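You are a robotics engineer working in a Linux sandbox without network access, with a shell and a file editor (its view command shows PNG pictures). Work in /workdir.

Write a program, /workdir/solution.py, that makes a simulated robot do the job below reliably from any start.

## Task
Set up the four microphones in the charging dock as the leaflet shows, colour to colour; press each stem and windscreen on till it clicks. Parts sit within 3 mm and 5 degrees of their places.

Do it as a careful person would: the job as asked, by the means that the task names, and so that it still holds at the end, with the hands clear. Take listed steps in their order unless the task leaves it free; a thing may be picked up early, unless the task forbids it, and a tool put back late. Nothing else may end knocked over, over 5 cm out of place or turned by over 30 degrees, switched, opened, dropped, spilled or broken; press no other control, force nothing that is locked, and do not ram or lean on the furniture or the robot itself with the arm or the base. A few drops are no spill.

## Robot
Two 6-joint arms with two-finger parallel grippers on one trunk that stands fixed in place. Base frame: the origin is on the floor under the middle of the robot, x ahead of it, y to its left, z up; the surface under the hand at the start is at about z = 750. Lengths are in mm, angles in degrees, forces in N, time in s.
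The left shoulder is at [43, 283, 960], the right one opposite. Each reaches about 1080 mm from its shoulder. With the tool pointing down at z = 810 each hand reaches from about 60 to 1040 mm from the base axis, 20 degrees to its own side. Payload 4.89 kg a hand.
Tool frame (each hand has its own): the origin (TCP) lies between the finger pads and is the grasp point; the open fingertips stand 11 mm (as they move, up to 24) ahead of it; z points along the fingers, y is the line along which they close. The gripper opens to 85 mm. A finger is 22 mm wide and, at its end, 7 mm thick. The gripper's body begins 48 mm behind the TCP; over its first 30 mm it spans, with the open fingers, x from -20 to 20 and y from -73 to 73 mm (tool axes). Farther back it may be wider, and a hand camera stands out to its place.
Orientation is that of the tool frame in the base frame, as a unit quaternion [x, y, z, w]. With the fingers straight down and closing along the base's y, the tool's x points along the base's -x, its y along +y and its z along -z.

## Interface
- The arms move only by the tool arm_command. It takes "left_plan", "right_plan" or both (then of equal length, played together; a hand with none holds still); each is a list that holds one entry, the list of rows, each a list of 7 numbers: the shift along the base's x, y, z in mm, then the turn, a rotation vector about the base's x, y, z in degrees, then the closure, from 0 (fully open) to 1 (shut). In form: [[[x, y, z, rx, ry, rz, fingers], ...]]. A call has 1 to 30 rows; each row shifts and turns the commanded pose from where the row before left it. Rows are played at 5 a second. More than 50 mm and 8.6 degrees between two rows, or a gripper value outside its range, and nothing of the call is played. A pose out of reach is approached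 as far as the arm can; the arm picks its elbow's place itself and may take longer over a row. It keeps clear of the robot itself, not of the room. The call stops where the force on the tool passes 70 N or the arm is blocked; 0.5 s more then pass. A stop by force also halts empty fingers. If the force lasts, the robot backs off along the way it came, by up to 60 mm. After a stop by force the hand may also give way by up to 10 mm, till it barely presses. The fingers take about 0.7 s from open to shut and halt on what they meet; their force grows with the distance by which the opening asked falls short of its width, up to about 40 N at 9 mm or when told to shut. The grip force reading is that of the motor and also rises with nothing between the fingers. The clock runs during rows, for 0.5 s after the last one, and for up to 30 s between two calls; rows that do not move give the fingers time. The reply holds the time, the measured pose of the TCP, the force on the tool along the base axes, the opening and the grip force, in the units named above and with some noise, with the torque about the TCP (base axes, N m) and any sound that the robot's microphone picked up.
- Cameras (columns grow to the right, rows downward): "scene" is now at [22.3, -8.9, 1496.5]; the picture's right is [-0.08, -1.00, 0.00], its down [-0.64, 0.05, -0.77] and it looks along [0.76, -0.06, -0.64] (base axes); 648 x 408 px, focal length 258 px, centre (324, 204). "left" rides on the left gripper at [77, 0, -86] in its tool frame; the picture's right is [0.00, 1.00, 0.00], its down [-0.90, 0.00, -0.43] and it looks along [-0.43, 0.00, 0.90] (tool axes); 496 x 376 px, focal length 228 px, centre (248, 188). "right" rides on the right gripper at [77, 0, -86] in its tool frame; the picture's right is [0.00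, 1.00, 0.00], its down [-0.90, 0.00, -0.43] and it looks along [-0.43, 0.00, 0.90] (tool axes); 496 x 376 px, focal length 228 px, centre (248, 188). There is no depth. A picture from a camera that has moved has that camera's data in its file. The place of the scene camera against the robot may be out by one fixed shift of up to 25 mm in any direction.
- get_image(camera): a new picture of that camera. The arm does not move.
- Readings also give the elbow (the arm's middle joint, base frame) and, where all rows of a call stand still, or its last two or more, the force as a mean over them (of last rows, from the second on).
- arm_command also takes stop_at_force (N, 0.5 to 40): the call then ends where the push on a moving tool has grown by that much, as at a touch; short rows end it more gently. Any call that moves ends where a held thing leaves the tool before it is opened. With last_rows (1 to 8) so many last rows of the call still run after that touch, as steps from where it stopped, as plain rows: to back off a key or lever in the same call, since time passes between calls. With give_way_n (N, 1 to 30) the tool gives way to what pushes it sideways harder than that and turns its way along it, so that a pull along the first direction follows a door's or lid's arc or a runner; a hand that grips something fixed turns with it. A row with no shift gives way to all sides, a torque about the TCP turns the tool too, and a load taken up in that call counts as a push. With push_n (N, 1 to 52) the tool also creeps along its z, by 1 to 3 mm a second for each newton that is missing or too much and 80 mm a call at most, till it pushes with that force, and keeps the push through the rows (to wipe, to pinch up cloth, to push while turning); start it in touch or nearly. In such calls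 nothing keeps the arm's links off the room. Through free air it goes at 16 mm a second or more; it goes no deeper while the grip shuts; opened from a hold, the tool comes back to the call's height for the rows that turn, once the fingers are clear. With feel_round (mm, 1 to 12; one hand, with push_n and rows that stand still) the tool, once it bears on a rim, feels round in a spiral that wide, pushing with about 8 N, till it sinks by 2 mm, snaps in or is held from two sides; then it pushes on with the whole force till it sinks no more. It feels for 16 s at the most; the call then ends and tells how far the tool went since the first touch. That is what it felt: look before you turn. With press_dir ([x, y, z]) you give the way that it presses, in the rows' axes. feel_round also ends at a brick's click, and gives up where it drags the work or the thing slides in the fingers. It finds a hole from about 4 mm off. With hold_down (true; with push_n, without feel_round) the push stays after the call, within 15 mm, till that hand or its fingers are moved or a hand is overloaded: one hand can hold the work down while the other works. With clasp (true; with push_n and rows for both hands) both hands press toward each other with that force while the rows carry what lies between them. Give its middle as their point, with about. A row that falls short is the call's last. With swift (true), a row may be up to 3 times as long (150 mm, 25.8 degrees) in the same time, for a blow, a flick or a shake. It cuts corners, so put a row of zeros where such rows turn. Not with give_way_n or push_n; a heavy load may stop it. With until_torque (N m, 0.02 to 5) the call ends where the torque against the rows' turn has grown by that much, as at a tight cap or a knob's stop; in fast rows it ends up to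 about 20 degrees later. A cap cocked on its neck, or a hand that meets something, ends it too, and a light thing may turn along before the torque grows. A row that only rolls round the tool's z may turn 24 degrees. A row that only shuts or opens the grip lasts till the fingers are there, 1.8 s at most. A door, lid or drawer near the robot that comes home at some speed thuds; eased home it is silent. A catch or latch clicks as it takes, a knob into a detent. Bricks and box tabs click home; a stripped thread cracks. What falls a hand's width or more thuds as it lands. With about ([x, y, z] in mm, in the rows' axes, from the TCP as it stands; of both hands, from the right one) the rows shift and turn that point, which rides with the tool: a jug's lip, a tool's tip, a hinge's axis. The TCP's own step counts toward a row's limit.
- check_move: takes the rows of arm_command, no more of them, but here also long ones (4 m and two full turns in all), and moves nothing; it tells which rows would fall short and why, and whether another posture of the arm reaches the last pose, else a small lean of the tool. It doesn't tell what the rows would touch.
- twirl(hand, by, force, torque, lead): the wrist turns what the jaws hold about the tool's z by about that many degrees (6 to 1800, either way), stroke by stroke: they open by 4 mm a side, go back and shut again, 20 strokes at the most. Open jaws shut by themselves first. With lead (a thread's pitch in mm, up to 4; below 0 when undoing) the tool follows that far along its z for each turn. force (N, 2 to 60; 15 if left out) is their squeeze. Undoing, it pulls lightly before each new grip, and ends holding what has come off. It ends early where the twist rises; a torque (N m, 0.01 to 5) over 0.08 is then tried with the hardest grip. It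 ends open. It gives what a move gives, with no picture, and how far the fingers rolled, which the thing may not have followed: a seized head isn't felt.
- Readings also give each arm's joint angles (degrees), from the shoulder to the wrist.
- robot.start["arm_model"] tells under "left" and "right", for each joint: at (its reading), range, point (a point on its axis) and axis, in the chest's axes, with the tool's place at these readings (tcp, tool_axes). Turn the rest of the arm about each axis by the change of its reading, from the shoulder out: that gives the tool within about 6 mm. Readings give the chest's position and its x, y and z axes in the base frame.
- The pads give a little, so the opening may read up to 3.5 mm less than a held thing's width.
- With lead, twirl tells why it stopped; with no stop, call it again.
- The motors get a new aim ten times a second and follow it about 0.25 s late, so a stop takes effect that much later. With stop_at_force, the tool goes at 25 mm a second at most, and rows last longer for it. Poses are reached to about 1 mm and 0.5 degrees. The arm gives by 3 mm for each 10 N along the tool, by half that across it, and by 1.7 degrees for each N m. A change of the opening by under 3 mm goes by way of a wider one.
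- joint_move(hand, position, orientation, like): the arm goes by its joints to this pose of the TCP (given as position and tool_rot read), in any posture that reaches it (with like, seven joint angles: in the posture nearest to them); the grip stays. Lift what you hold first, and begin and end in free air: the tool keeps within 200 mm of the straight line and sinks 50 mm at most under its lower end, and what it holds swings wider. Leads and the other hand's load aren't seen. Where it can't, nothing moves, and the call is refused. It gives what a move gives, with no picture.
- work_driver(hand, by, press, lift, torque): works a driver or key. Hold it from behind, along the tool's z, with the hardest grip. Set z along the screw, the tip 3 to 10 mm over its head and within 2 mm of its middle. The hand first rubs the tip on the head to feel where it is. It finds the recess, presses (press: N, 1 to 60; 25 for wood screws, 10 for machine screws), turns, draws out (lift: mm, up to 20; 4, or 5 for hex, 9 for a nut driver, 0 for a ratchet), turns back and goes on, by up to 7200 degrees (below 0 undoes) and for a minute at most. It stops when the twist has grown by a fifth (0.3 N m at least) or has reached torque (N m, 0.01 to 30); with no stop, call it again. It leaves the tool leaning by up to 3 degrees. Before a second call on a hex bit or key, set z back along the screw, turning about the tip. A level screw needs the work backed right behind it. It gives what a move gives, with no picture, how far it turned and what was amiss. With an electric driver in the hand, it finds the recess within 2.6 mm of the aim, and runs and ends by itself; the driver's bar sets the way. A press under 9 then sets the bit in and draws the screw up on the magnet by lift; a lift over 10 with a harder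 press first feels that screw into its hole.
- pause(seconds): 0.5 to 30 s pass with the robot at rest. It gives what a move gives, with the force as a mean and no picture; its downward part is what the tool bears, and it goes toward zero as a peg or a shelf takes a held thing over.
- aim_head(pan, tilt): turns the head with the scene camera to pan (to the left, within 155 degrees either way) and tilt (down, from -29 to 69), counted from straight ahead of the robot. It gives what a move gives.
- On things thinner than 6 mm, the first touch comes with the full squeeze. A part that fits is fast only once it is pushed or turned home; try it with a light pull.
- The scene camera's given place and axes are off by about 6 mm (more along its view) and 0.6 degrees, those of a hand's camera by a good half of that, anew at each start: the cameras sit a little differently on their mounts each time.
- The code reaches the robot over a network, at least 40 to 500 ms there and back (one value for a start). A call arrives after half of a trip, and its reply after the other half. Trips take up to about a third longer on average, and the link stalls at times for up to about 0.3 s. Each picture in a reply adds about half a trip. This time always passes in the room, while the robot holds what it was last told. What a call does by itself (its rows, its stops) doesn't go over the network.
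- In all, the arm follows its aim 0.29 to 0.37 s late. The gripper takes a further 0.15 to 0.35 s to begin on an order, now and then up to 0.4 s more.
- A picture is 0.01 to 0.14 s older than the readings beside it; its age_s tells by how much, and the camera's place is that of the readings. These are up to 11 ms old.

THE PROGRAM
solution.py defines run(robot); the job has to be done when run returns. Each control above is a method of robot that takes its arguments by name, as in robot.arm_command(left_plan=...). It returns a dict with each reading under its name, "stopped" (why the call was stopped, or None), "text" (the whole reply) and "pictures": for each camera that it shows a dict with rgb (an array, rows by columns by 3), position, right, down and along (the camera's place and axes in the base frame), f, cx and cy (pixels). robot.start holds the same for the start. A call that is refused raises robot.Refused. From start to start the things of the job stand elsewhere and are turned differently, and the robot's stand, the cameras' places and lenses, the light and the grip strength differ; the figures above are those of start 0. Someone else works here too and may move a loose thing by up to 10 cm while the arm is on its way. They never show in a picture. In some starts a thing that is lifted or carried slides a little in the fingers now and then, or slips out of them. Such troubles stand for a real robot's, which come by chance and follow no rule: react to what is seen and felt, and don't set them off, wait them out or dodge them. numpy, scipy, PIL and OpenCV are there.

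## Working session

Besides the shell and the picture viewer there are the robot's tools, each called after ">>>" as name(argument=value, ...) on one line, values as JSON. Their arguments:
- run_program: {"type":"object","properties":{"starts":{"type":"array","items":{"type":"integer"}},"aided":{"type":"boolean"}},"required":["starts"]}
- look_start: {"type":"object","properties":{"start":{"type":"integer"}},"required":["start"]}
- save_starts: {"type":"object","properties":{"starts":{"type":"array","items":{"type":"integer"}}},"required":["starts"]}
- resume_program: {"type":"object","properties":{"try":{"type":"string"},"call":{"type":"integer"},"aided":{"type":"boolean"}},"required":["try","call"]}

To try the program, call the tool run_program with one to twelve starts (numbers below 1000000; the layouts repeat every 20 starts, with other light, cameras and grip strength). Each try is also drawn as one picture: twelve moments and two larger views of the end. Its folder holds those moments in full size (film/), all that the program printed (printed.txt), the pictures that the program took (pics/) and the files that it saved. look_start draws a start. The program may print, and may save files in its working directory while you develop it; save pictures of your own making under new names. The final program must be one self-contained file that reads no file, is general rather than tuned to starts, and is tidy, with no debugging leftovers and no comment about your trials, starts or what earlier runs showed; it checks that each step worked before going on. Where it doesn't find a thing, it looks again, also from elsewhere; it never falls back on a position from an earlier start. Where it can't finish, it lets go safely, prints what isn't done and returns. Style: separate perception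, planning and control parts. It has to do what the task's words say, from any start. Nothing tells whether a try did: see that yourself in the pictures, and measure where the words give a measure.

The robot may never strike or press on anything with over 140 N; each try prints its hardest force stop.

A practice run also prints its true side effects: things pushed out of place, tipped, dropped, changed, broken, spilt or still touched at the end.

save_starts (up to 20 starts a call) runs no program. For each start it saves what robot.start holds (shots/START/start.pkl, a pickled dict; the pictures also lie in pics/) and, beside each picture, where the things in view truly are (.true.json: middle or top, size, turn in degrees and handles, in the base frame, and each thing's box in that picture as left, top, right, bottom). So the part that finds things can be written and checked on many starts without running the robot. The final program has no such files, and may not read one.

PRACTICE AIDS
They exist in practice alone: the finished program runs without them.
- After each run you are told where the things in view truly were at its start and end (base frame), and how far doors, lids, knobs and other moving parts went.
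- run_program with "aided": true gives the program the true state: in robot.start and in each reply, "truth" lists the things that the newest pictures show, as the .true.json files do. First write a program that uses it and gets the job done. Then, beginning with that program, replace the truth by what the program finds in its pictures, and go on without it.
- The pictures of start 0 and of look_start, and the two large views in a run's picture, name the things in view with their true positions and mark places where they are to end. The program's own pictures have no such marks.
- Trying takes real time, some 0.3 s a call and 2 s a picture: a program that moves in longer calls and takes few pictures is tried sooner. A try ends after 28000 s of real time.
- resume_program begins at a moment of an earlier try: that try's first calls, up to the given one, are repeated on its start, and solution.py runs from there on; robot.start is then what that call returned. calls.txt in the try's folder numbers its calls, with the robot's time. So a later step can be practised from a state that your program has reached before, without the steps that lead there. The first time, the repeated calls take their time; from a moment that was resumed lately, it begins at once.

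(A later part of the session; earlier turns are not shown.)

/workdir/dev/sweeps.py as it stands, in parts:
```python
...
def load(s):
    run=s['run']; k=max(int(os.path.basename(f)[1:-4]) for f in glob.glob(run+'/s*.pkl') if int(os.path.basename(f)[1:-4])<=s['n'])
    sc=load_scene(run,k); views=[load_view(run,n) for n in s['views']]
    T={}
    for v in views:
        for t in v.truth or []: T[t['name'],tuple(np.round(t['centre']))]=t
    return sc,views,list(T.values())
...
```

>>> run_program(starts=[43,66,87,102])

```text
start 43: the program ran to its end; ended at 717 s after 351 calls; force stops 0; side effects: none; picture: runs/015_start43/film.png
truly, at the start (base frame, mm): microphone base middle [846.0, -308.0, 787.0], turned -1.0 degrees; battery pack middle [703.0, 195.0, 790.0], turned -89.0 degrees; microphone base middle [690.0, -305.0, 787.0], turned -1.0 degrees; battery pack middle [781.0, 195.0, 790.0], turned -89.0 degrees; microphone base middle [924.0, -310.0, 787.0], turned -1.0 degrees; battery pack middle [859.0, 196.0, 790.0], turned -89.0 degrees; microphone base middle [768.0, -307.0, 787.0], turned -1.0 degrees; battery pack middle [937.0, 197.0, 790.0], turned -89.0 degrees; gooseneck stem middle [782.0, 108.0, 860.0], turned -89.0 degrees; foam windscreen middle [938.0, 151.0, 790.0], turned -89.0 degrees; gooseneck stem middle [938.0, 110.0, 860.0], turned -89.0 degrees; foam windscreen middle [860.0, 150.0, 790.0], turned -89.0 degrees; gooseneck stem middle [704.0, 108.0, 860.0], turned -89.0 degrees; foam windscreen middle [782.0, 149.0, 790.0], turned -89.0 degrees; gooseneck stem middle [860.0, 109.0, 860.0], turned -89.0 degrees; foam windscreen middle [704.0, 149.0, 790.0], turned -89.0 degrees
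truly, at the end (base frame, mm): microphone base middle [805.0, 24.0, 779.0], turned -91.0 degrees; battery pack middle [835.0, -196.0, 790.0], turned -91.0 degrees; microphone base middle [805.0, -49.0, 779.0], turned -90.0 degrees; battery pack middle [835.0, -123.0, 790.0], turned -90.0 degrees; microphone base middle [805.0, -123.0, 779.0], turned -90.0 degrees; battery pack middle [835.0, -49.0, 790.0], turned -90.0 degrees; microphone base middle [805.0, -195.0, 779.0], turned -90.0 degrees; battery pack middle [835.0, 24.0, 790.0], turned -91.0 degrees; gooseneck stem middle [802.0, 24.0, 871.0], turned -84.0 degrees; foam windscreen middle [802.0, 24.0, 953.0], turned -10.0 degrees; gooseneck stem middle [802.0, -49.0, 871.0], turned -82.0 degrees; foam windscreen middle [802.0, -49.0, 953.0], turned 172.0 degrees; gooseneck stem middle [802.0, -123.0, 871.0], turned -95.0 degrees; foam windscreen middle [802.0, -123.0, 953.0], turned -160.0 degrees; gooseneck stem middle [802.0, -195.0, 871.0], turned -123.0 degrees; foam windscreen middle [802.0, -195.0, 953.0], turned -172.0 degrees
All four microphones are set up.

start 66: the program ran to its end; ended at 24 s after 11 calls; force stops 0; side effects: none; picture: runs/015_start66/film.png
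truly, at the start (base frame, mm): microphone base middle [821.0, -329.0, 787.0], turned -2.0 degrees; battery pack middle [698.0, 186.0, 790.0], turned -83.0 degrees; microphone base middle [665.0, -324.0, 787.0], turned -2.0 degrees; battery pack middle [775.0, 195.0, 790.0], turned -83.0 degrees; microphone base middle [899.0, -331.0, 787.0], turned -2.0 degrees; battery pack middle [853.0, 204.0, 790.0], turned -83.0 degrees; microphone base middle [743.0, -326.0, 787.0], turned -2.0 degrees; battery pack middle [930.0, 213.0, 790.0], turned -83.0 degrees; gooseneck stem middle [785.0, 108.0, 860.0], turned -83.0 degrees; foam windscreen middle [936.0, 167.0, 790.0], turned -83.0 degrees; gooseneck stem middle [940.0, 126.0, 860.0], turned -83.0 degrees; foam windscreen middle [858.0, 158.0, 790.0], turned -83.0 degrees; gooseneck stem middle [708.0, 99.0, 860.0], turned -83.0 degrees; foam windscreen middle [781.0, 149.0, 790.0], turned -83.0 degrees; gooseneck stem middle [863.0, 117.0, 860.0], turned -83.0 degrees; foam windscreen middle [703.0, 140.0, 790.0], turned -83.0 degrees
truly, at the end (base frame, mm): microphone base middle [821.0, -329.0, 787.0], turned -2.0 degrees; battery pack middle [698.0, 186.0, 790.0], turned -83.0 degrees; microphone base middle [665.0, -324.0, 787.0], turned -2.0 degrees; battery pack middle [775.0, 195.0, 790.0], turned -83.0 degrees; microphone base middle [899.0, -331.0, 787.0], turned -2.0 degrees; battery pack middle [853.0, 204.0, 790.0], turned -83.0 degrees; microphone base middle [743.0, -326.0, 787.0], turned -2.0 degrees; battery pack middle [930.0, 213.0, 790.0], turned -83.0 degrees; gooseneck stem middle [785.0, 108.0, 860.0], turned -83.0 degrees; foam windscreen middle [936.0, 167.0, 790.0], turned -83.0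 degrees; gooseneck stem middle [940.0, 126.0, 860.0], turned -83.0 degrees; foam windscreen middle [858.0, 158.0, 790.0], turned -83.0 degrees; gooseneck stem middle [708.0, 99.0, 860.0], turned -83.0 degrees; foam windscreen middle [781.0, 149.0, 790.0], turned -83.0 degrees; gooseneck stem middle [863.0, 117.0, 860.0], turned -83.0 degrees; foam windscreen middle [703.0, 140.0, 790.0], turned -83.0 degrees
Stopped: Trouble('the dock was not found')
Not done: red base, blue base, green base, yellow base, red battery, blue battery, green battery, yellow battery, red stem, blue stem, green stem, yellow stem, red windscreen, blue windscreen, green windscreen, yellow windscreen

start 87: the program ran to its end; ended at 711 s after 334 calls; force stops 0; side effects: none; picture: runs/015_start87/film.png
truly, at the start (base frame, mm): microphone base middle [843.0, -333.0, 787.0], turned -1.0 degrees; battery pack middle [692.0, 184.0, 790.0], turned -85.0 degrees; microphone base middle [687.0, -330.0, 787.0], turned -1.0 degrees; battery pack middle [770.0, 191.0, 790.0], turned -85.0 degrees; microphone base middle [921.0, -334.0, 787.0], turned -1.0 degrees; battery pack middle [847.0, 198.0, 790.0], turned -85.0 degrees; microphone base middle [765.0, -346.0, 787.0], turned -176.0 degrees; battery pack middle [925.0, 205.0, 790.0], turned -85.0 degrees; gooseneck stem middle [778.0, 105.0, 860.0], turned -85.0 degrees; foam windscreen middle [929.0, 160.0, 790.0], turned -85.0 degrees; gooseneck stem middle [933.0, 119.0, 860.0], turned -85.0 degrees; foam windscreen middle [852.0, 153.0, 790.0], turned -85.0 degrees; gooseneck stem middle [700.0, 98.0, 860.0], turned -85.0 degrees; foam windscreen middle [774.0, 145.0, 790.0], turned -85.0 degrees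; gooseneck stem middle [855.0, 112.0, 860.0], turned -85.0 degrees; foam windscreen middle [696.0, 138.0, 790.0], turned -85.0 degrees
truly, at the end (base frame, mm): microphone base middle [805.0, 24.0, 779.0], turned -90.0 degrees; battery pack middle [835.0, -194.0, 790.0], turned -90.0 degrees; microphone base middle [806.0, -49.0, 779.0], turned -90.0 degrees; battery pack middle [835.0, -122.0, 790.0], turned -90.0 degrees; microphone base middle [805.0, -122.0, 779.0], turned -90.0 degrees; battery pack middle [836.0, -50.0, 790.0], turned -90.0 degrees; microphone base middle [805.0, -194.0, 779.0], turned -90.0 degrees; battery pack middle [836.0, 24.0, 790.0], turned -90.0 degrees; gooseneck stem middle [802.0, 24.0, 871.0], turned -91.0 degrees; foam windscreen middle [802.0, 24.0, 953.0], turned -10.0 degrees; gooseneck stem middle [803.0, -49.0, 871.0], turned -70.0 degrees; foam windscreen middle [803.0, -49.0, 953.0], turned -7.0 degrees; gooseneck stem middle [802.0, -122.0, 871.0], turned -88.0 degrees; foam windscreen middle [802.0, -122.0, 953.0], turned -162.0 degrees; gooseneck stem middle [802.0, -194.0, 871.0], turned -112.0 degrees; foam windscreen middle [802.0, -194.0, 953.0], turned -9.0 degrees
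All four microphones are set up.

start 102: the program ran to its end; ended at 845 s after 384 calls; force stops 0; side effects: none; picture: runs/015_start102/film.png
truly, at the start (base frame, mm): microphone base middle [819.0, -324.0, 787.0], turned 0.0 degrees; battery pack middle [670.0, 195.0, 790.0], turned -93.0 degrees; microphone base middle [663.0, -325.0, 787.0], turned 0.0 degrees; battery pack middle [748.0, 191.0, 790.0], turned -93.0 degrees; microphone base middle [897.0, -324.0, 787.0], turned 0.0 degrees; battery pack middle [860.0, 132.0, 790.0], turned 101.0 degrees; microphone base middle [741.0, -324.0, 787.0], turned 0.0 degrees; battery pack middle [903.0, 183.0, 790.0], turned -93.0 degrees; gooseneck stem middle [743.0, 104.0, 860.0], turned -93.0 degrees; foam windscreen middle [901.0, 137.0, 790.0], turned -93.0 degrees; gooseneck stem middle [899.0, 96.0, 860.0], turned -93.0 degrees; foam windscreen middle [823.0, 141.0, 790.0], turned -93.0 degrees; gooseneck stem middle [665.0, 108.0, 860.0], turned -93.0 degrees; foam windscreen middle [745.0, 145.0, 790.0], turned -93.0 degrees; gooseneck stem middle [821.0, 100.0, 860.0], turned -93.0 degrees; foam windscreen middle [667.0, 149.0, 790.0], turned -93.0 degrees
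truly, at the end (base frame, mm): microphone base middle [806.0, 24.0, 779.0], turned -90.0 degrees; battery pack middle [835.0, -196.0, 790.0], turned -91.0 degrees; microphone base middle [805.0, -49.0, 779.0], turned -90.0 degrees; battery pack middle [835.0, -122.0, 790.0], turned -90.0 degrees; microphone base middle [805.0, -122.0, 779.0], turned -90.0 degrees; battery pack middle [835.0, -50.0, 790.0], turned 90.0 degrees; microphone base middle [805.0, -195.0, 779.0], turned -91.0 degrees; battery pack middle [836.0, 25.0, 790.0], turned 90.0 degrees; gooseneck stem middle [803.0, 24.0, 871.0], turned -92.0 degrees; foam windscreen middle [803.0, 24.0, 953.0], turned -171.0 degrees; gooseneck stem middle [802.0, -49.0, 871.0], turned -80.0 degrees; foam windscreen middle [802.0, -49.0, 953.0], turned -19.0 degrees; gooseneck stem middle [802.0, -122.0, 871.0], turned -91.0 degrees; foam windscreen middle [802.0, -122.0, 953.0], turned -163.0 degrees; gooseneck stem middle [802.0, -195.0, 871.0], turned -118.0 degrees; foam windscreen middle [802.0, -195.0, 953.0], turned -161.0 degrees
All four microphones are set up.
```

```bash
cd /workdir && ls runs/015_start66/pics; cat runs/015_start66/calls.txt | cut -c1-200; python3 - <<'E'
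from PIL import Image; import glob
F=sorted(glob.glob('runs/015_start66/pics/*.png')); I=[Image.open(f) for f in F]; print(F)
S=Image.new('RGB',(650*3,410*((len(I)+2)//3)))
for i,m in enumerate(I): S.paste(m,(650*(i%3),410*(i//3)))
S.save('/tmp/a.png')
E
```

```text
000_left.json
000_left.png
000_right.json
000_right.png
000_scene.json
000_scene.png
004_right.json
004_right.png
006_right.json
006_right.png
010_left.json
010_left.png
013_left.json
013_left.png
1 2.9 s arm_command
2 5.5 s arm_command
3 5.7 s get_image
4 8.7 s arm_command
5 8.9 s get_image
6 12.1 s arm_command
7 15.9 s arm_command
8 16.0 s get_image
9 19.0 s arm_command
10 19.1 s get_image
11 23.5 s arm_command
['runs/015_start66/pics/000_left.png', 'runs/015_start66/pics/000_right.png', 'runs/015_start66/pics/000_scene.png', 'runs/015_start66/pics/004_right.png', 'runs/015_start66/pics/006_right.png', 'runs/015_start66/pics/010_left.png', 'runs/015_start66/pics/013_left.png']
```

View /tmp/a.png

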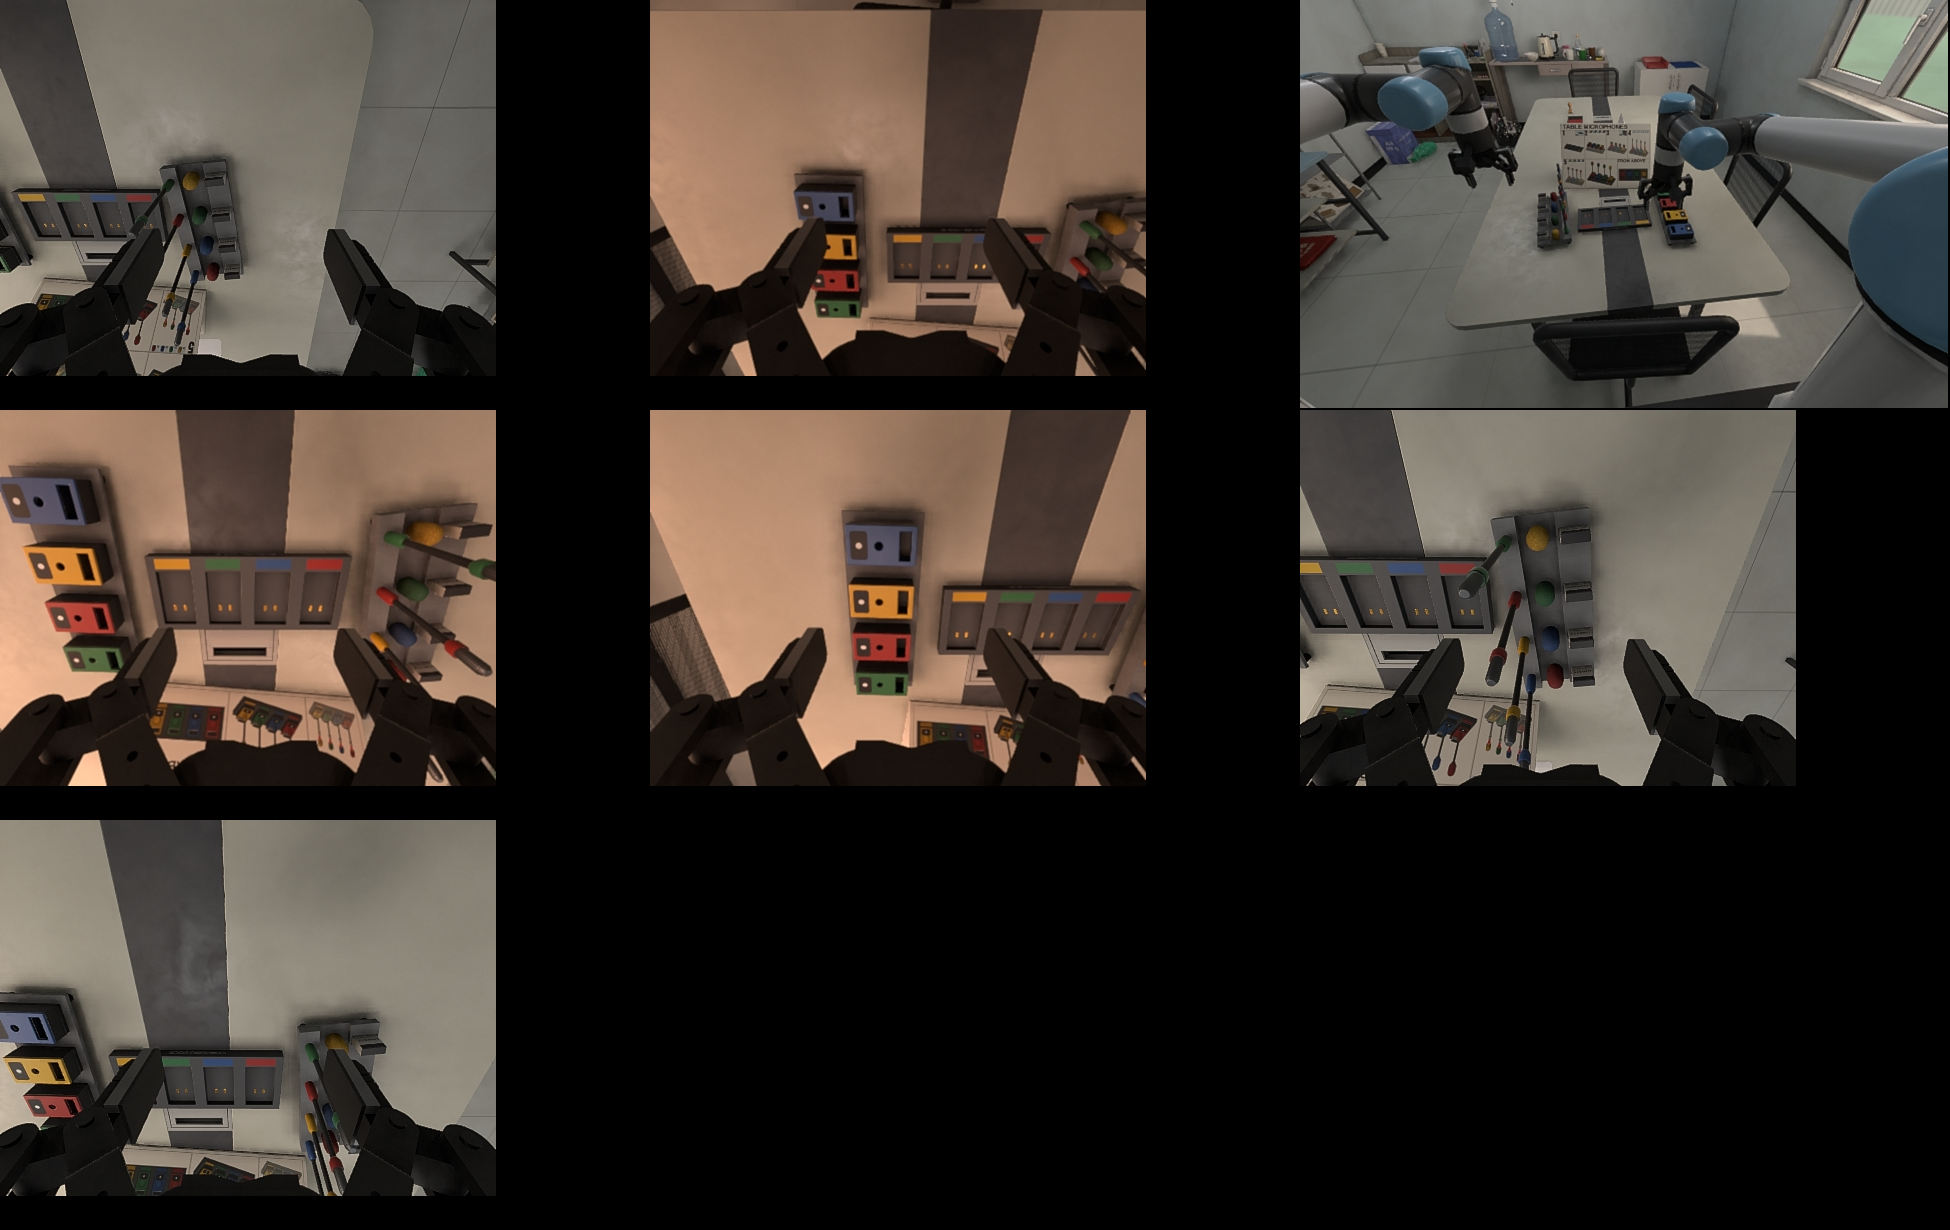

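```bash
cd /workdir && python3 - <<'E'
from PIL import Image; import numpy as np
for n in ('004_right','006_right','013_left'):
    rgb=np.asarray(Image.open(f'runs/015_start66/pics/{n}.png').convert('RGB'),np.float32); g=rgb.mean(2)
    ok=(g>40)&(g<230); plain=ok&(np.ptp(rgb,axis=2)<0.35*g)
    print(n,'plain share',plain.mean().round(3),'gain from plain',np.median(rgb[plain]/g[plain,None],0).round(2),'from all',np.median(rgb[ok]/g[ok,None],0).round(2))
E
ls shots | tr '\n' ' '
```

```text
004_right plain share 0.027 gain from plain [1.02 0.93 1.06] from all [1.24 0.97 0.78]
006_right plain share 0.021 gain from plain [1.02 0.93 1.05] from all [1.25 0.97 0.78]
013_left plain share 0.776 gain from plain [1.06 1.02 0.92] from all [1.06 1.02 0.92]
0 1 10 11 12 13 14 15 16 17 18 19 2 20 21 22 23 24 25 26 27 28 29 3 30 31 32 33 34 35 36 37 38 39 4 5 6 7 8 9 
```

>>> save_starts(starts=[1000,1001,1002,1003,1004,1005,1006,1007,1008,1009,1010,1011,1012,1013,1014,1015,1016,1017,1018,1019])

```text
shots/1000: start.pkl, pics/000_scene.true.json, pics/000_right.true.json, pics/000_left.true.json
shots/1001: start.pkl, pics/000_scene.true.json, pics/000_right.true.json, pics/000_left.true.json
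shots/1002: start.pkl, pics/000_scene.true.json, pics/000_right.true.json, pics/000_left.true.json
shots/1003: start.pkl, pics/000_scene.true.json, pics/000_right.true.json, pics/000_left.true.json
shots/1004: start.pkl, pics/000_scene.true.json, pics/000_right.true.json, pics/000_left.true.json
shots/1005: start.pkl, pics/000_scene.true.json, pics/000_right.true.json, pics/000_left.true.json
shots/1006: start.pkl, pics/000_scene.true.json, pics/000_right.true.json, pics/000_left.true.json
shots/1007: start.pkl, pics/000_scene.true.json, pics/000_right.true.json, pics/000_left.true.json
shots/1008: start.pkl, pics/000_scene.true.json, pics/000_right.true.json, pics/000_left.true.json
shots/1009: start.pkl, pics/000_scene.true.json, pics/000_right.true.json, pics/000_left.true.json
shots/1010: start.pkl, pics/000_scene.true.json, pics/000_right.true.json, pics/000_left.true.json
shots/1011: start.pkl, pics/000_scene.true.json, pics/000_right.true.json, pics/000_left.true.json
shots/1012: start.pkl, pics/000_scene.true.json, pics/000_right.true.json, pics/000_left.true.json
shots/1013: start.pkl, pics/000_scene.true.json, pics/000_right.true.json, pics/000_left.true.json
shots/1014: start.pkl, pics/000_scene.true.json, pics/000_right.true.json, pics/000_left.true.json
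shots/1015: start.pkl, pics/000_scene.true.json, pics/000_right.true.json, pics/000_left.true.json
shots/1016: start.pkl, pics/000_scene.true.json, pics/000_right.true.json, pics/000_left.true.json
shots/1017: start.pkl, pics/000_scene.true.json, pics/000_right.true.json, pics/000_left.true.json
shots/1018: start.pkl, pics/000_scene.true.json, pics/000_right.true.json, pics/000_left.true.json
shots/1019: start.pkl, pics/000_scene.true.json, pics/000_right.true.json, pics/000_left.true.json
```

>>> save_starts(starts=[1020,1021,1022,1023,1024,1025,1026,1027,1028,1029,1030,1031,1032,1033,1034,1035,1036,1037,1038,1039])

```text
shots/1020: start.pkl, pics/000_scene.true.json, pics/000_right.true.json, pics/000_left.true.json
shots/1021: start.pkl, pics/000_scene.true.json, pics/000_right.true.json, pics/000_left.true.json
shots/1022: start.pkl, pics/000_scene.true.json, pics/000_right.true.json, pics/000_left.true.json
shots/1023: start.pkl, pics/000_scene.true.json, pics/000_right.true.json, pics/000_left.true.json
shots/1024: start.pkl, pics/000_scene.true.json, pics/000_right.true.json, pics/000_left.true.json
shots/1025: start.pkl, pics/000_scene.true.json, pics/000_right.true.json, pics/000_left.true.json
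shots/1026: start.pkl, pics/000_scene.true.json, pics/000_right.true.json, pics/000_left.true.json
shots/1027: start.pkl, pics/000_scene.true.json, pics/000_right.true.json, pics/000_left.true.json
shots/1028: start.pkl, pics/000_scene.true.json, pics/000_right.true.json, pics/000_left.true.json
shots/1029: start.pkl, pics/000_scene.true.json, pics/000_right.true.json, pics/000_left.true.json
shots/1030: start.pkl, pics/000_scene.true.json, pics/000_right.true.json, pics/000_left.true.json
shots/1031: start.pkl, pics/000_scene.true.json, pics/000_right.true.json, pics/000_left.true.json
shots/1032: start.pkl, pics/000_scene.true.json, pics/000_right.true.json, pics/000_left.true.json
shots/1033: start.pkl, pics/000_scene.true.json, pics/000_right.true.json, pics/000_left.true.json
shots/1034: start.pkl, pics/000_scene.true.json, pics/000_right.true.json, pics/000_left.true.json
shots/1035: start.pkl, pics/000_scene.true.json, pics/000_right.true.json, pics/000_left.true.json
shots/1036: start.pkl, pics/000_scene.true.json, pics/000_right.true.json, pics/000_left.true.json
shots/1037: start.pkl, pics/000_scene.true.json, pics/000_right.true.json, pics/000_left.true.json
shots/1038: start.pkl, pics/000_scene.true.json, pics/000_right.true.json, pics/000_left.true.json
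shots/1039: start.pkl, pics/000_scene.true.json, pics/000_right.true.json, pics/000_left.true.json
```

>>> save_starts(starts=[1040,1041,1042,1043,1044,1045,1046,1047,1048,1049,1050,1051,1052,1053,1054,1055,1056,1057,1058,1059])

```text
shots/1040: start.pkl, pics/000_scene.true.json, pics/000_right.true.json, pics/000_left.true.json
shots/1041: start.pkl, pics/000_scene.true.json, pics/000_right.true.json, pics/000_left.true.json
shots/1042: start.pkl, pics/000_scene.true.json, pics/000_right.true.json, pics/000_left.true.json
shots/1043: start.pkl, pics/000_scene.true.json, pics/000_right.true.json, pics/000_left.true.json
shots/1044: start.pkl, pics/000_scene.true.json, pics/000_right.true.json, pics/000_left.true.json
shots/1045: start.pkl, pics/000_scene.true.json, pics/000_right.true.json, pics/000_left.true.json
shots/1046: start.pkl, pics/000_scene.true.json, pics/000_right.true.json, pics/000_left.true.json
shots/1047: start.pkl, pics/000_scene.true.json, pics/000_right.true.json, pics/000_left.true.json
shots/1048: start.pkl, pics/000_scene.true.json, pics/000_right.true.json, pics/000_left.true.json
shots/1049: start.pkl, pics/000_scene.true.json, pics/000_right.true.json, pics/000_left.true.json
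shots/1050: start.pkl, pics/000_scene.true.json, pics/000_right.true.json, pics/000_left.true.json
shots/1051: start.pkl, pics/000_scene.true.json, pics/000_right.true.json, pics/000_left.true.json
shots/1052: start.pkl, pics/000_scene.true.json, pics/000_right.true.json, pics/000_left.true.json
shots/1053: start.pkl, pics/000_scene.true.json, pics/000_right.true.json, pics/000_left.true.json
shots/1054: start.pkl, pics/000_scene.true.json, pics/000_right.true.json, pics/000_left.true.json
shots/1055: start.pkl, pics/000_scene.true.json, pics/000_right.true.json, pics/000_left.true.json
shots/1056: start.pkl, pics/000_scene.true.json, pics/000_right.true.json, pics/000_left.true.json
shots/1057: start.pkl, pics/000_scene.true.json, pics/000_right.true.json, pics/000_left.true.json
shots/1058: start.pkl, pics/000_scene.true.json, pics/000_right.true.json, pics/000_left.true.json
shots/1059: start.pkl, pics/000_scene.true.json, pics/000_right.true.json, pics/000_left.true.json
```

>>> save_starts(starts=[1060,1061,1062,1063,1064,1065,1066,1067,1068,1069,1070,1071,1072,1073,1074,1075,1076,1077,1078,1079])

```text
shots/1060: start.pkl, pics/000_scene.true.json, pics/000_right.true.json, pics/000_left.true.json
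shots/1061: start.pkl, pics/000_scene.true.json, pics/000_right.true.json, pics/000_left.true.json
shots/1062: start.pkl, pics/000_scene.true.json, pics/000_right.true.json, pics/000_left.true.json
shots/1063: start.pkl, pics/000_scene.true.json, pics/000_right.true.json, pics/000_left.true.json
shots/1064: start.pkl, pics/000_scene.true.json, pics/000_right.true.json, pics/000_left.true.json
shots/1065: start.pkl, pics/000_scene.true.json, pics/000_right.true.json, pics/000_left.true.json
shots/1066: start.pkl, pics/000_scene.true.json, pics/000_right.true.json, pics/000_left.true.json
shots/1067: start.pkl, pics/000_scene.true.json, pics/000_right.true.json, pics/000_left.true.json
shots/1068: start.pkl, pics/000_scene.true.json, pics/000_right.true.json, pics/000_left.true.json
shots/1069: start.pkl, pics/000_scene.true.json, pics/000_right.true.json, pics/000_left.true.json
shots/1070: start.pkl, pics/000_scene.true.json, pics/000_right.true.json, pics/000_left.true.json
shots/1071: start.pkl, pics/000_scene.true.json, pics/000_right.true.json, pics/000_left.true.json
shots/1072: start.pkl, pics/000_scene.true.json, pics/000_right.true.json, pics/000_left.true.json
shots/1073: start.pkl, pics/000_scene.true.json, pics/000_right.true.json, pics/000_left.true.json
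shots/1074: start.pkl, pics/000_scene.true.json, pics/000_right.true.json, pics/000_left.true.json
shots/1075: start.pkl, pics/000_scene.true.json, pics/000_right.true.json, pics/000_left.true.json
shots/1076: start.pkl, pics/000_scene.true.json, pics/000_right.true.json, pics/000_left.true.json
shots/1077: start.pkl, pics/000_scene.true.json, pics/000_right.true.json, pics/000_left.true.json
shots/1078: start.pkl, pics/000_scene.true.json, pics/000_right.true.json, pics/000_left.true.json
shots/1079: start.pkl, pics/000_scene.true.json, pics/000_right.true.json, pics/000_left.true.json
```

>>> save_starts(starts=[1080,1081,1082,1083,1084,1085,1086,1087,1088,1089,1090,1091,1092,1093,1094,1095,1096,1097,1098,1099])

```text
shots/1080: start.pkl, pics/000_scene.true.json, pics/000_right.true.json, pics/000_left.true.json
shots/1081: start.pkl, pics/000_scene.true.json, pics/000_right.true.json, pics/000_left.true.json
shots/1082: start.pkl, pics/000_scene.true.json, pics/000_right.true.json, pics/000_left.true.json
shots/1083: start.pkl, pics/000_scene.true.json, pics/000_right.true.json, pics/000_left.true.json
shots/1084: start.pkl, pics/000_scene.true.json, pics/000_right.true.json, pics/000_left.true.json
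shots/1085: start.pkl, pics/000_scene.true.json, pics/000_right.true.json, pics/000_left.true.json
shots/1086: start.pkl, pics/000_scene.true.json, pics/000_right.true.json, pics/000_left.true.json
shots/1087: start.pkl, pics/000_scene.true.json, pics/000_right.true.json, pics/000_left.true.json
shots/1088: start.pkl, pics/000_scene.true.json, pics/000_right.true.json, pics/000_left.true.json
shots/1089: start.pkl, pics/000_scene.true.json, pics/000_right.true.json, pics/000_left.true.json
shots/1090: start.pkl, pics/000_scene.true.json, pics/000_right.true.json, pics/000_left.true.json
shots/1091: start.pkl, pics/000_scene.true.json, pics/000_right.true.json, pics/000_left.true.json
shots/1092: start.pkl, pics/000_scene.true.json, pics/000_right.true.json, pics/000_left.true.json
shots/1093: start.pkl, pics/000_scene.true.json, pics/000_right.true.json, pics/000_left.true.json
shots/1094: start.pkl, pics/000_scene.true.json, pics/000_right.true.json, pics/000_left.true.json
shots/1095: start.pkl, pics/000_scene.true.json, pics/000_right.true.json, pics/000_left.true.json
shots/1096: start.pkl, pics/000_scene.true.json, pics/000_right.true.json, pics/000_left.true.json
shots/1097: start.pkl, pics/000_scene.true.json, pics/000_right.true.json, pics/000_left.true.json
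shots/1098: start.pkl, pics/000_scene.true.json, pics/000_right.true.json, pics/000_left.true.json
shots/1099: start.pkl, pics/000_scene.true.json, pics/000_right.true.json, pics/000_left.true.json
```

>>> save_starts(starts=[1100,1101,1102,1103,1104,1105,1106,1107,1108,1109,1110,1111,1112,1113,1114,1115,1116,1117,1118,1119])

```text
shots/1100: start.pkl, pics/000_scene.true.json, pics/000_right.true.json, pics/000_left.true.json
shots/1101: start.pkl, pics/000_scene.true.json, pics/000_right.true.json, pics/000_left.true.json
shots/1102: start.pkl, pics/000_scene.true.json, pics/000_right.true.json, pics/000_left.true.json
shots/1103: start.pkl, pics/000_scene.true.json, pics/000_right.true.json, pics/000_left.true.json
shots/1104: start.pkl, pics/000_scene.true.json, pics/000_right.true.json, pics/000_left.true.json
shots/1105: start.pkl, pics/000_scene.true.json, pics/000_right.true.json, pics/000_left.true.json
shots/1106: start.pkl, pics/000_scene.true.json, pics/000_right.true.json, pics/000_left.true.json
shots/1107: start.pkl, pics/000_scene.true.json, pics/000_right.true.json, pics/000_left.true.json
shots/1108: start.pkl, pics/000_scene.true.json, pics/000_right.true.json, pics/000_left.true.json
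shots/1109: start.pkl, pics/000_scene.true.json, pics/000_right.true.json, pics/000_left.true.json
shots/1110: start.pkl, pics/000_scene.true.json, pics/000_right.true.json, pics/000_left.true.json
shots/1111: start.pkl, pics/000_scene.true.json, pics/000_right.true.json, pics/000_left.true.json
shots/1112: start.pkl, pics/000_scene.true.json, pics/000_right.true.json, pics/000_left.true.json
shots/1113: start.pkl, pics/000_scene.true.json, pics/000_right.true.json, pics/000_left.true.json
shots/1114: start.pkl, pics/000_scene.true.json, pics/000_right.true.json, pics/000_left.true.json
shots/1115: start.pkl, pics/000_scene.true.json, pics/000_right.true.json, pics/000_left.true.json
shots/1116: start.pkl, pics/000_scene.true.json, pics/000_right.true.json, pics/000_left.true.json
shots/1117: start.pkl, pics/000_scene.true.json, pics/000_right.true.json, pics/000_left.true.json
shots/1118: start.pkl, pics/000_scene.true.json, pics/000_right.true.json, pics/000_left.true.json
shots/1119: start.pkl, pics/000_scene.true.json, pics/000_right.true.json, pics/000_left.true.json
```

>>> save_starts(starts=[1120,1121,1122,1123,1124,1125,1126,1127,1128,1129,1130,1131,1132,1133,1134,1135,1136,1137,1138,66])

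```text
shots/1120: start.pkl, pics/000_scene.true.json, pics/000_right.true.json, pics/000_left.true.json
shots/1121: start.pkl, pics/000_scene.true.json, pics/000_right.true.json, pics/000_left.true.json
shots/1122: start.pkl, pics/000_scene.true.json, pics/000_right.true.json, pics/000_left.true.json
shots/1123: start.pkl, pics/000_scene.true.json, pics/000_right.true.json, pics/000_left.true.json
shots/1124: start.pkl, pics/000_scene.true.json, pics/000_right.true.json, pics/000_left.true.json
shots/1125: start.pkl, pics/000_scene.true.json, pics/000_right.true.json, pics/000_left.true.json
shots/1126: start.pkl, pics/000_scene.true.json, pics/000_right.true.json, pics/000_left.true.json
shots/1127: start.pkl, pics/000_scene.true.json, pics/000_right.true.json, pics/000_left.true.json
shots/1128: start.pkl, pics/000_scene.true.json, pics/000_right.true.json, pics/000_left.true.json
shots/1129: start.pkl, pics/000_scene.true.json, pics/000_right.true.json, pics/000_left.true.json
shots/1130: start.pkl, pics/000_scene.true.json, pics/000_right.true.json, pics/000_left.true.json
shots/1131: start.pkl, pics/000_scene.true.json, pics/000_right.true.json, pics/000_left.true.json
shots/1132: start.pkl, pics/000_scene.true.json, pics/000_right.true.json, pics/000_left.true.json
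shots/1133: start.pkl, pics/000_scene.true.json, pics/000_right.true.json, pics/000_left.true.json
shots/1134: start.pkl, pics/000_scene.true.json, pics/000_right.true.json, pics/000_left.true.json
shots/1135: start.pkl, pics/000_scene.true.json, pics/000_right.true.json, pics/000_left.true.json
shots/1136: start.pkl, pics/000_scene.true.json, pics/000_right.true.json, pics/000_left.true.json
shots/1137: start.pkl, pics/000_scene.true.json, pics/000_right.true.json, pics/000_left.true.json
shots/1138: start.pkl, pics/000_scene.true.json, pics/000_right.true.json, pics/000_left.true.json
shots/66: start.pkl, pics/000_scene.true.json, pics/000_right.true.json, pics/000_left.true.json
```

```bash
cd /workdir; cat > dev/cams.py <<'E'
import pickle,glob,numpy as np,cv2
from PIL import Image, ImageDraw
R=[]
for d in glob.glob('shots/*'):
    st=pickle.load(open(d+'/start.pkl','rb')); i=int(d.split('/')[1])
    for h in ('left','right'):
        rgb=np.asarray(st['pictures'][h]['rgb'],np.float32); top=rgb[:220]; g=top.mean(2); ok=(g>25)&(top.max(2)<250)
        c=np.median(top[ok]/g[ok,None],0); G=rgb.mean(2)
        noise=np.median(np.abs(cv2.Laplacian(G,cv2.CV_32F)))
        a=cv2.GaussianBlur(G,(0,0),0.5); b=cv2.GaussianBlur(G,(0,0),2)
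        ga=np.hypot(*np.gradient(a)); gb=np.hypot(*np.gradient(b)); e=gb>np.percentile(gb,97)
        R.append(dict(i=i,h=h,cast=c,ptp=np.ptp(c),med=np.median(g),sat=(top.max(2)>=250).mean(),noise=noise,sharp=np.percentile(ga[e],90)/np.percentile(gb[e],90),f=st['pictures'][h]['f']))
pickle.dump(R,open('/tmp/cams.pkl','wb'))
for k in ('ptp','med','sat','noise','sharp','f'):
    S=sorted(R,key=lambda r:r[k]); print(k,np.percentile([r[k] for r in R],[0,2,10,50,90,98,100]).round(2)); print('  low',[(r['i'],r['h'][0],round(float(r[k]),2)) for r in S[:8]]); print('  high',[(r['i'],r['h'][0],round(float(r[k]),2)) for r in S[-8:]])
pick=[]
for k,sg,n in (('ptp',-1,4),('med',1,4),('sat',-1,4),('noise',-1,2),('sharp',1,2)):
    pick+=[(k,r) for r in sorted(R,key=lambda r:sg*r[k])[:n]]
S=Image.new('RGB',(496*4,376*4))
for n,(k,r) in enumerate(pick):
    im=Image.open(f"shots/{r['i']}/pics/000_{r['h']}.png").convert('RGB'); ImageDraw.Draw(im).text((4,360),f"{k} {r['i']} {r['h']}",fill=(255,255,0)); S.paste(im,(496*(n%4),376*(n//4)))
S.save('/tmp/a.png')
E
python3 dev/cams.py
```

```text
ptp [0.01 0.03 0.04 0.09 0.16 0.22 0.47]
  low [(1036, 'l', 0.01), (1074, 'l', 0.02), (1119, 'l', 0.02), (1099, 'l', 0.02), (18, 'r', 0.02), (14, 'l', 0.03), (1033, 'l', 0.03), (31, 'l', 0.03)]
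  high [(1124, 'l', 0.22), (1101, 'l', 0.23), (1002, 'r', 0.23), (12, 'r', 0.23), (1037, 'r', 0.25), (1138, 'r', 0.29), (1093, 'r', 0.32), (66, 'r', 0.47)]
med [ 68.    86.73  95.33 112.33 134.07 151.88 165.33]
  low [(1128, 'r', 68.0), (15, 'l', 83.67), (28, 'l', 85.0), (1001, 'r', 85.67), (1107, 'l', 86.0), (1099, 'l', 86.0), (1059, 'l', 86.33), (1110, 'l', 86.67)]
  high [(1100, 'r', 152.0), (8, 'l', 155.33), (1125, 'r', 156.67), (6, 'r', 158.67), (1102, 'r', 160.33), (1004, 'r', 161.33), (32, 'r', 164.33), (1066, 'r', 165.33)]
sat [0.   0.   0.   0.   0.   0.   0.02]
  low [(1096, 'l', 0.0), (1096, 'r', 0.0), (3, 'l', 0.0), (3, 'r', 0.0), (1039, 'l', 0.0), (1039, 'r', 0.0), (1128, 'l', 0.0), (1128, 'r', 0.0)]
  high [(1040, 'r', 0.0), (1019, 'l', 0.0), (1100, 'l', 0.0), (1125, 'r', 0.0), (1102, 'r', 0.0), (8, 'l', 0.0), (32, 'r', 0.0), (1118, 'r', 0.02)]
noise [2.33 2.33 2.33 2.67 3.   3.   3.67]
  low [(1085, 'l', 2.33), (1108, 'l', 2.33), (38, 'l', 2.33), (1088, 'l', 2.33), (1082, 'l', 2.33), (1127, 'l', 2.33), (1121, 'l', 2.33), (35, 'l', 2.33)]
  high [(1115, 'r', 3.0), (1038, 'l', 3.0), (1017, 'l', 3.0), (1134, 'l', 3.0), (1134, 'r', 3.0), (1128, 'l', 3.0), (1019, 'l', 3.67), (8, 'l', 3.67)]
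sharp [1.67 1.8  1.93 2.33 2.76 2.96 3.09]
  low [(1022, 'r', 1.67), (14, 'r', 1.74), (1045, 'r', 1.75), (1127, 'l', 1.79), (1117, 'r', 1.8), (1079, 'r', 1.8), (1121, 'l', 1.8), (1082, 'l', 1.8)]
  high [(9, 'l', 2.96), (1064, 'l', 2.97), (1067, 'r', 2.98), (1138, 'l', 2.98), (1019, 'l', 3.04), (36, 'r', 3.05), (1028, 'l', 3.05), (1066, 'l', 3.09)]
f [228.2 228.2 228.2 228.2 228.2 228.2 228.2]
  low [(1096, 'l', 228.2), (1096, 'r', 228.2), (3, 'l', 228.2), (3, 'r', 228.2), (1039, 'l', 228.2), (1039, 'r', 228.2), (1128, 'l', 228.2), (1128, 'r', 228.2)]
  high [(1103, 'l', 228.2), (1103, 'r', 228.2), (1014, 'l', 228.2), (1014, 'r', 228.2), (34, 'l', 228.2), (34, 'r', 228.2), (1098, 'l', 228.2), (1098, 'r', 228.2)]
```

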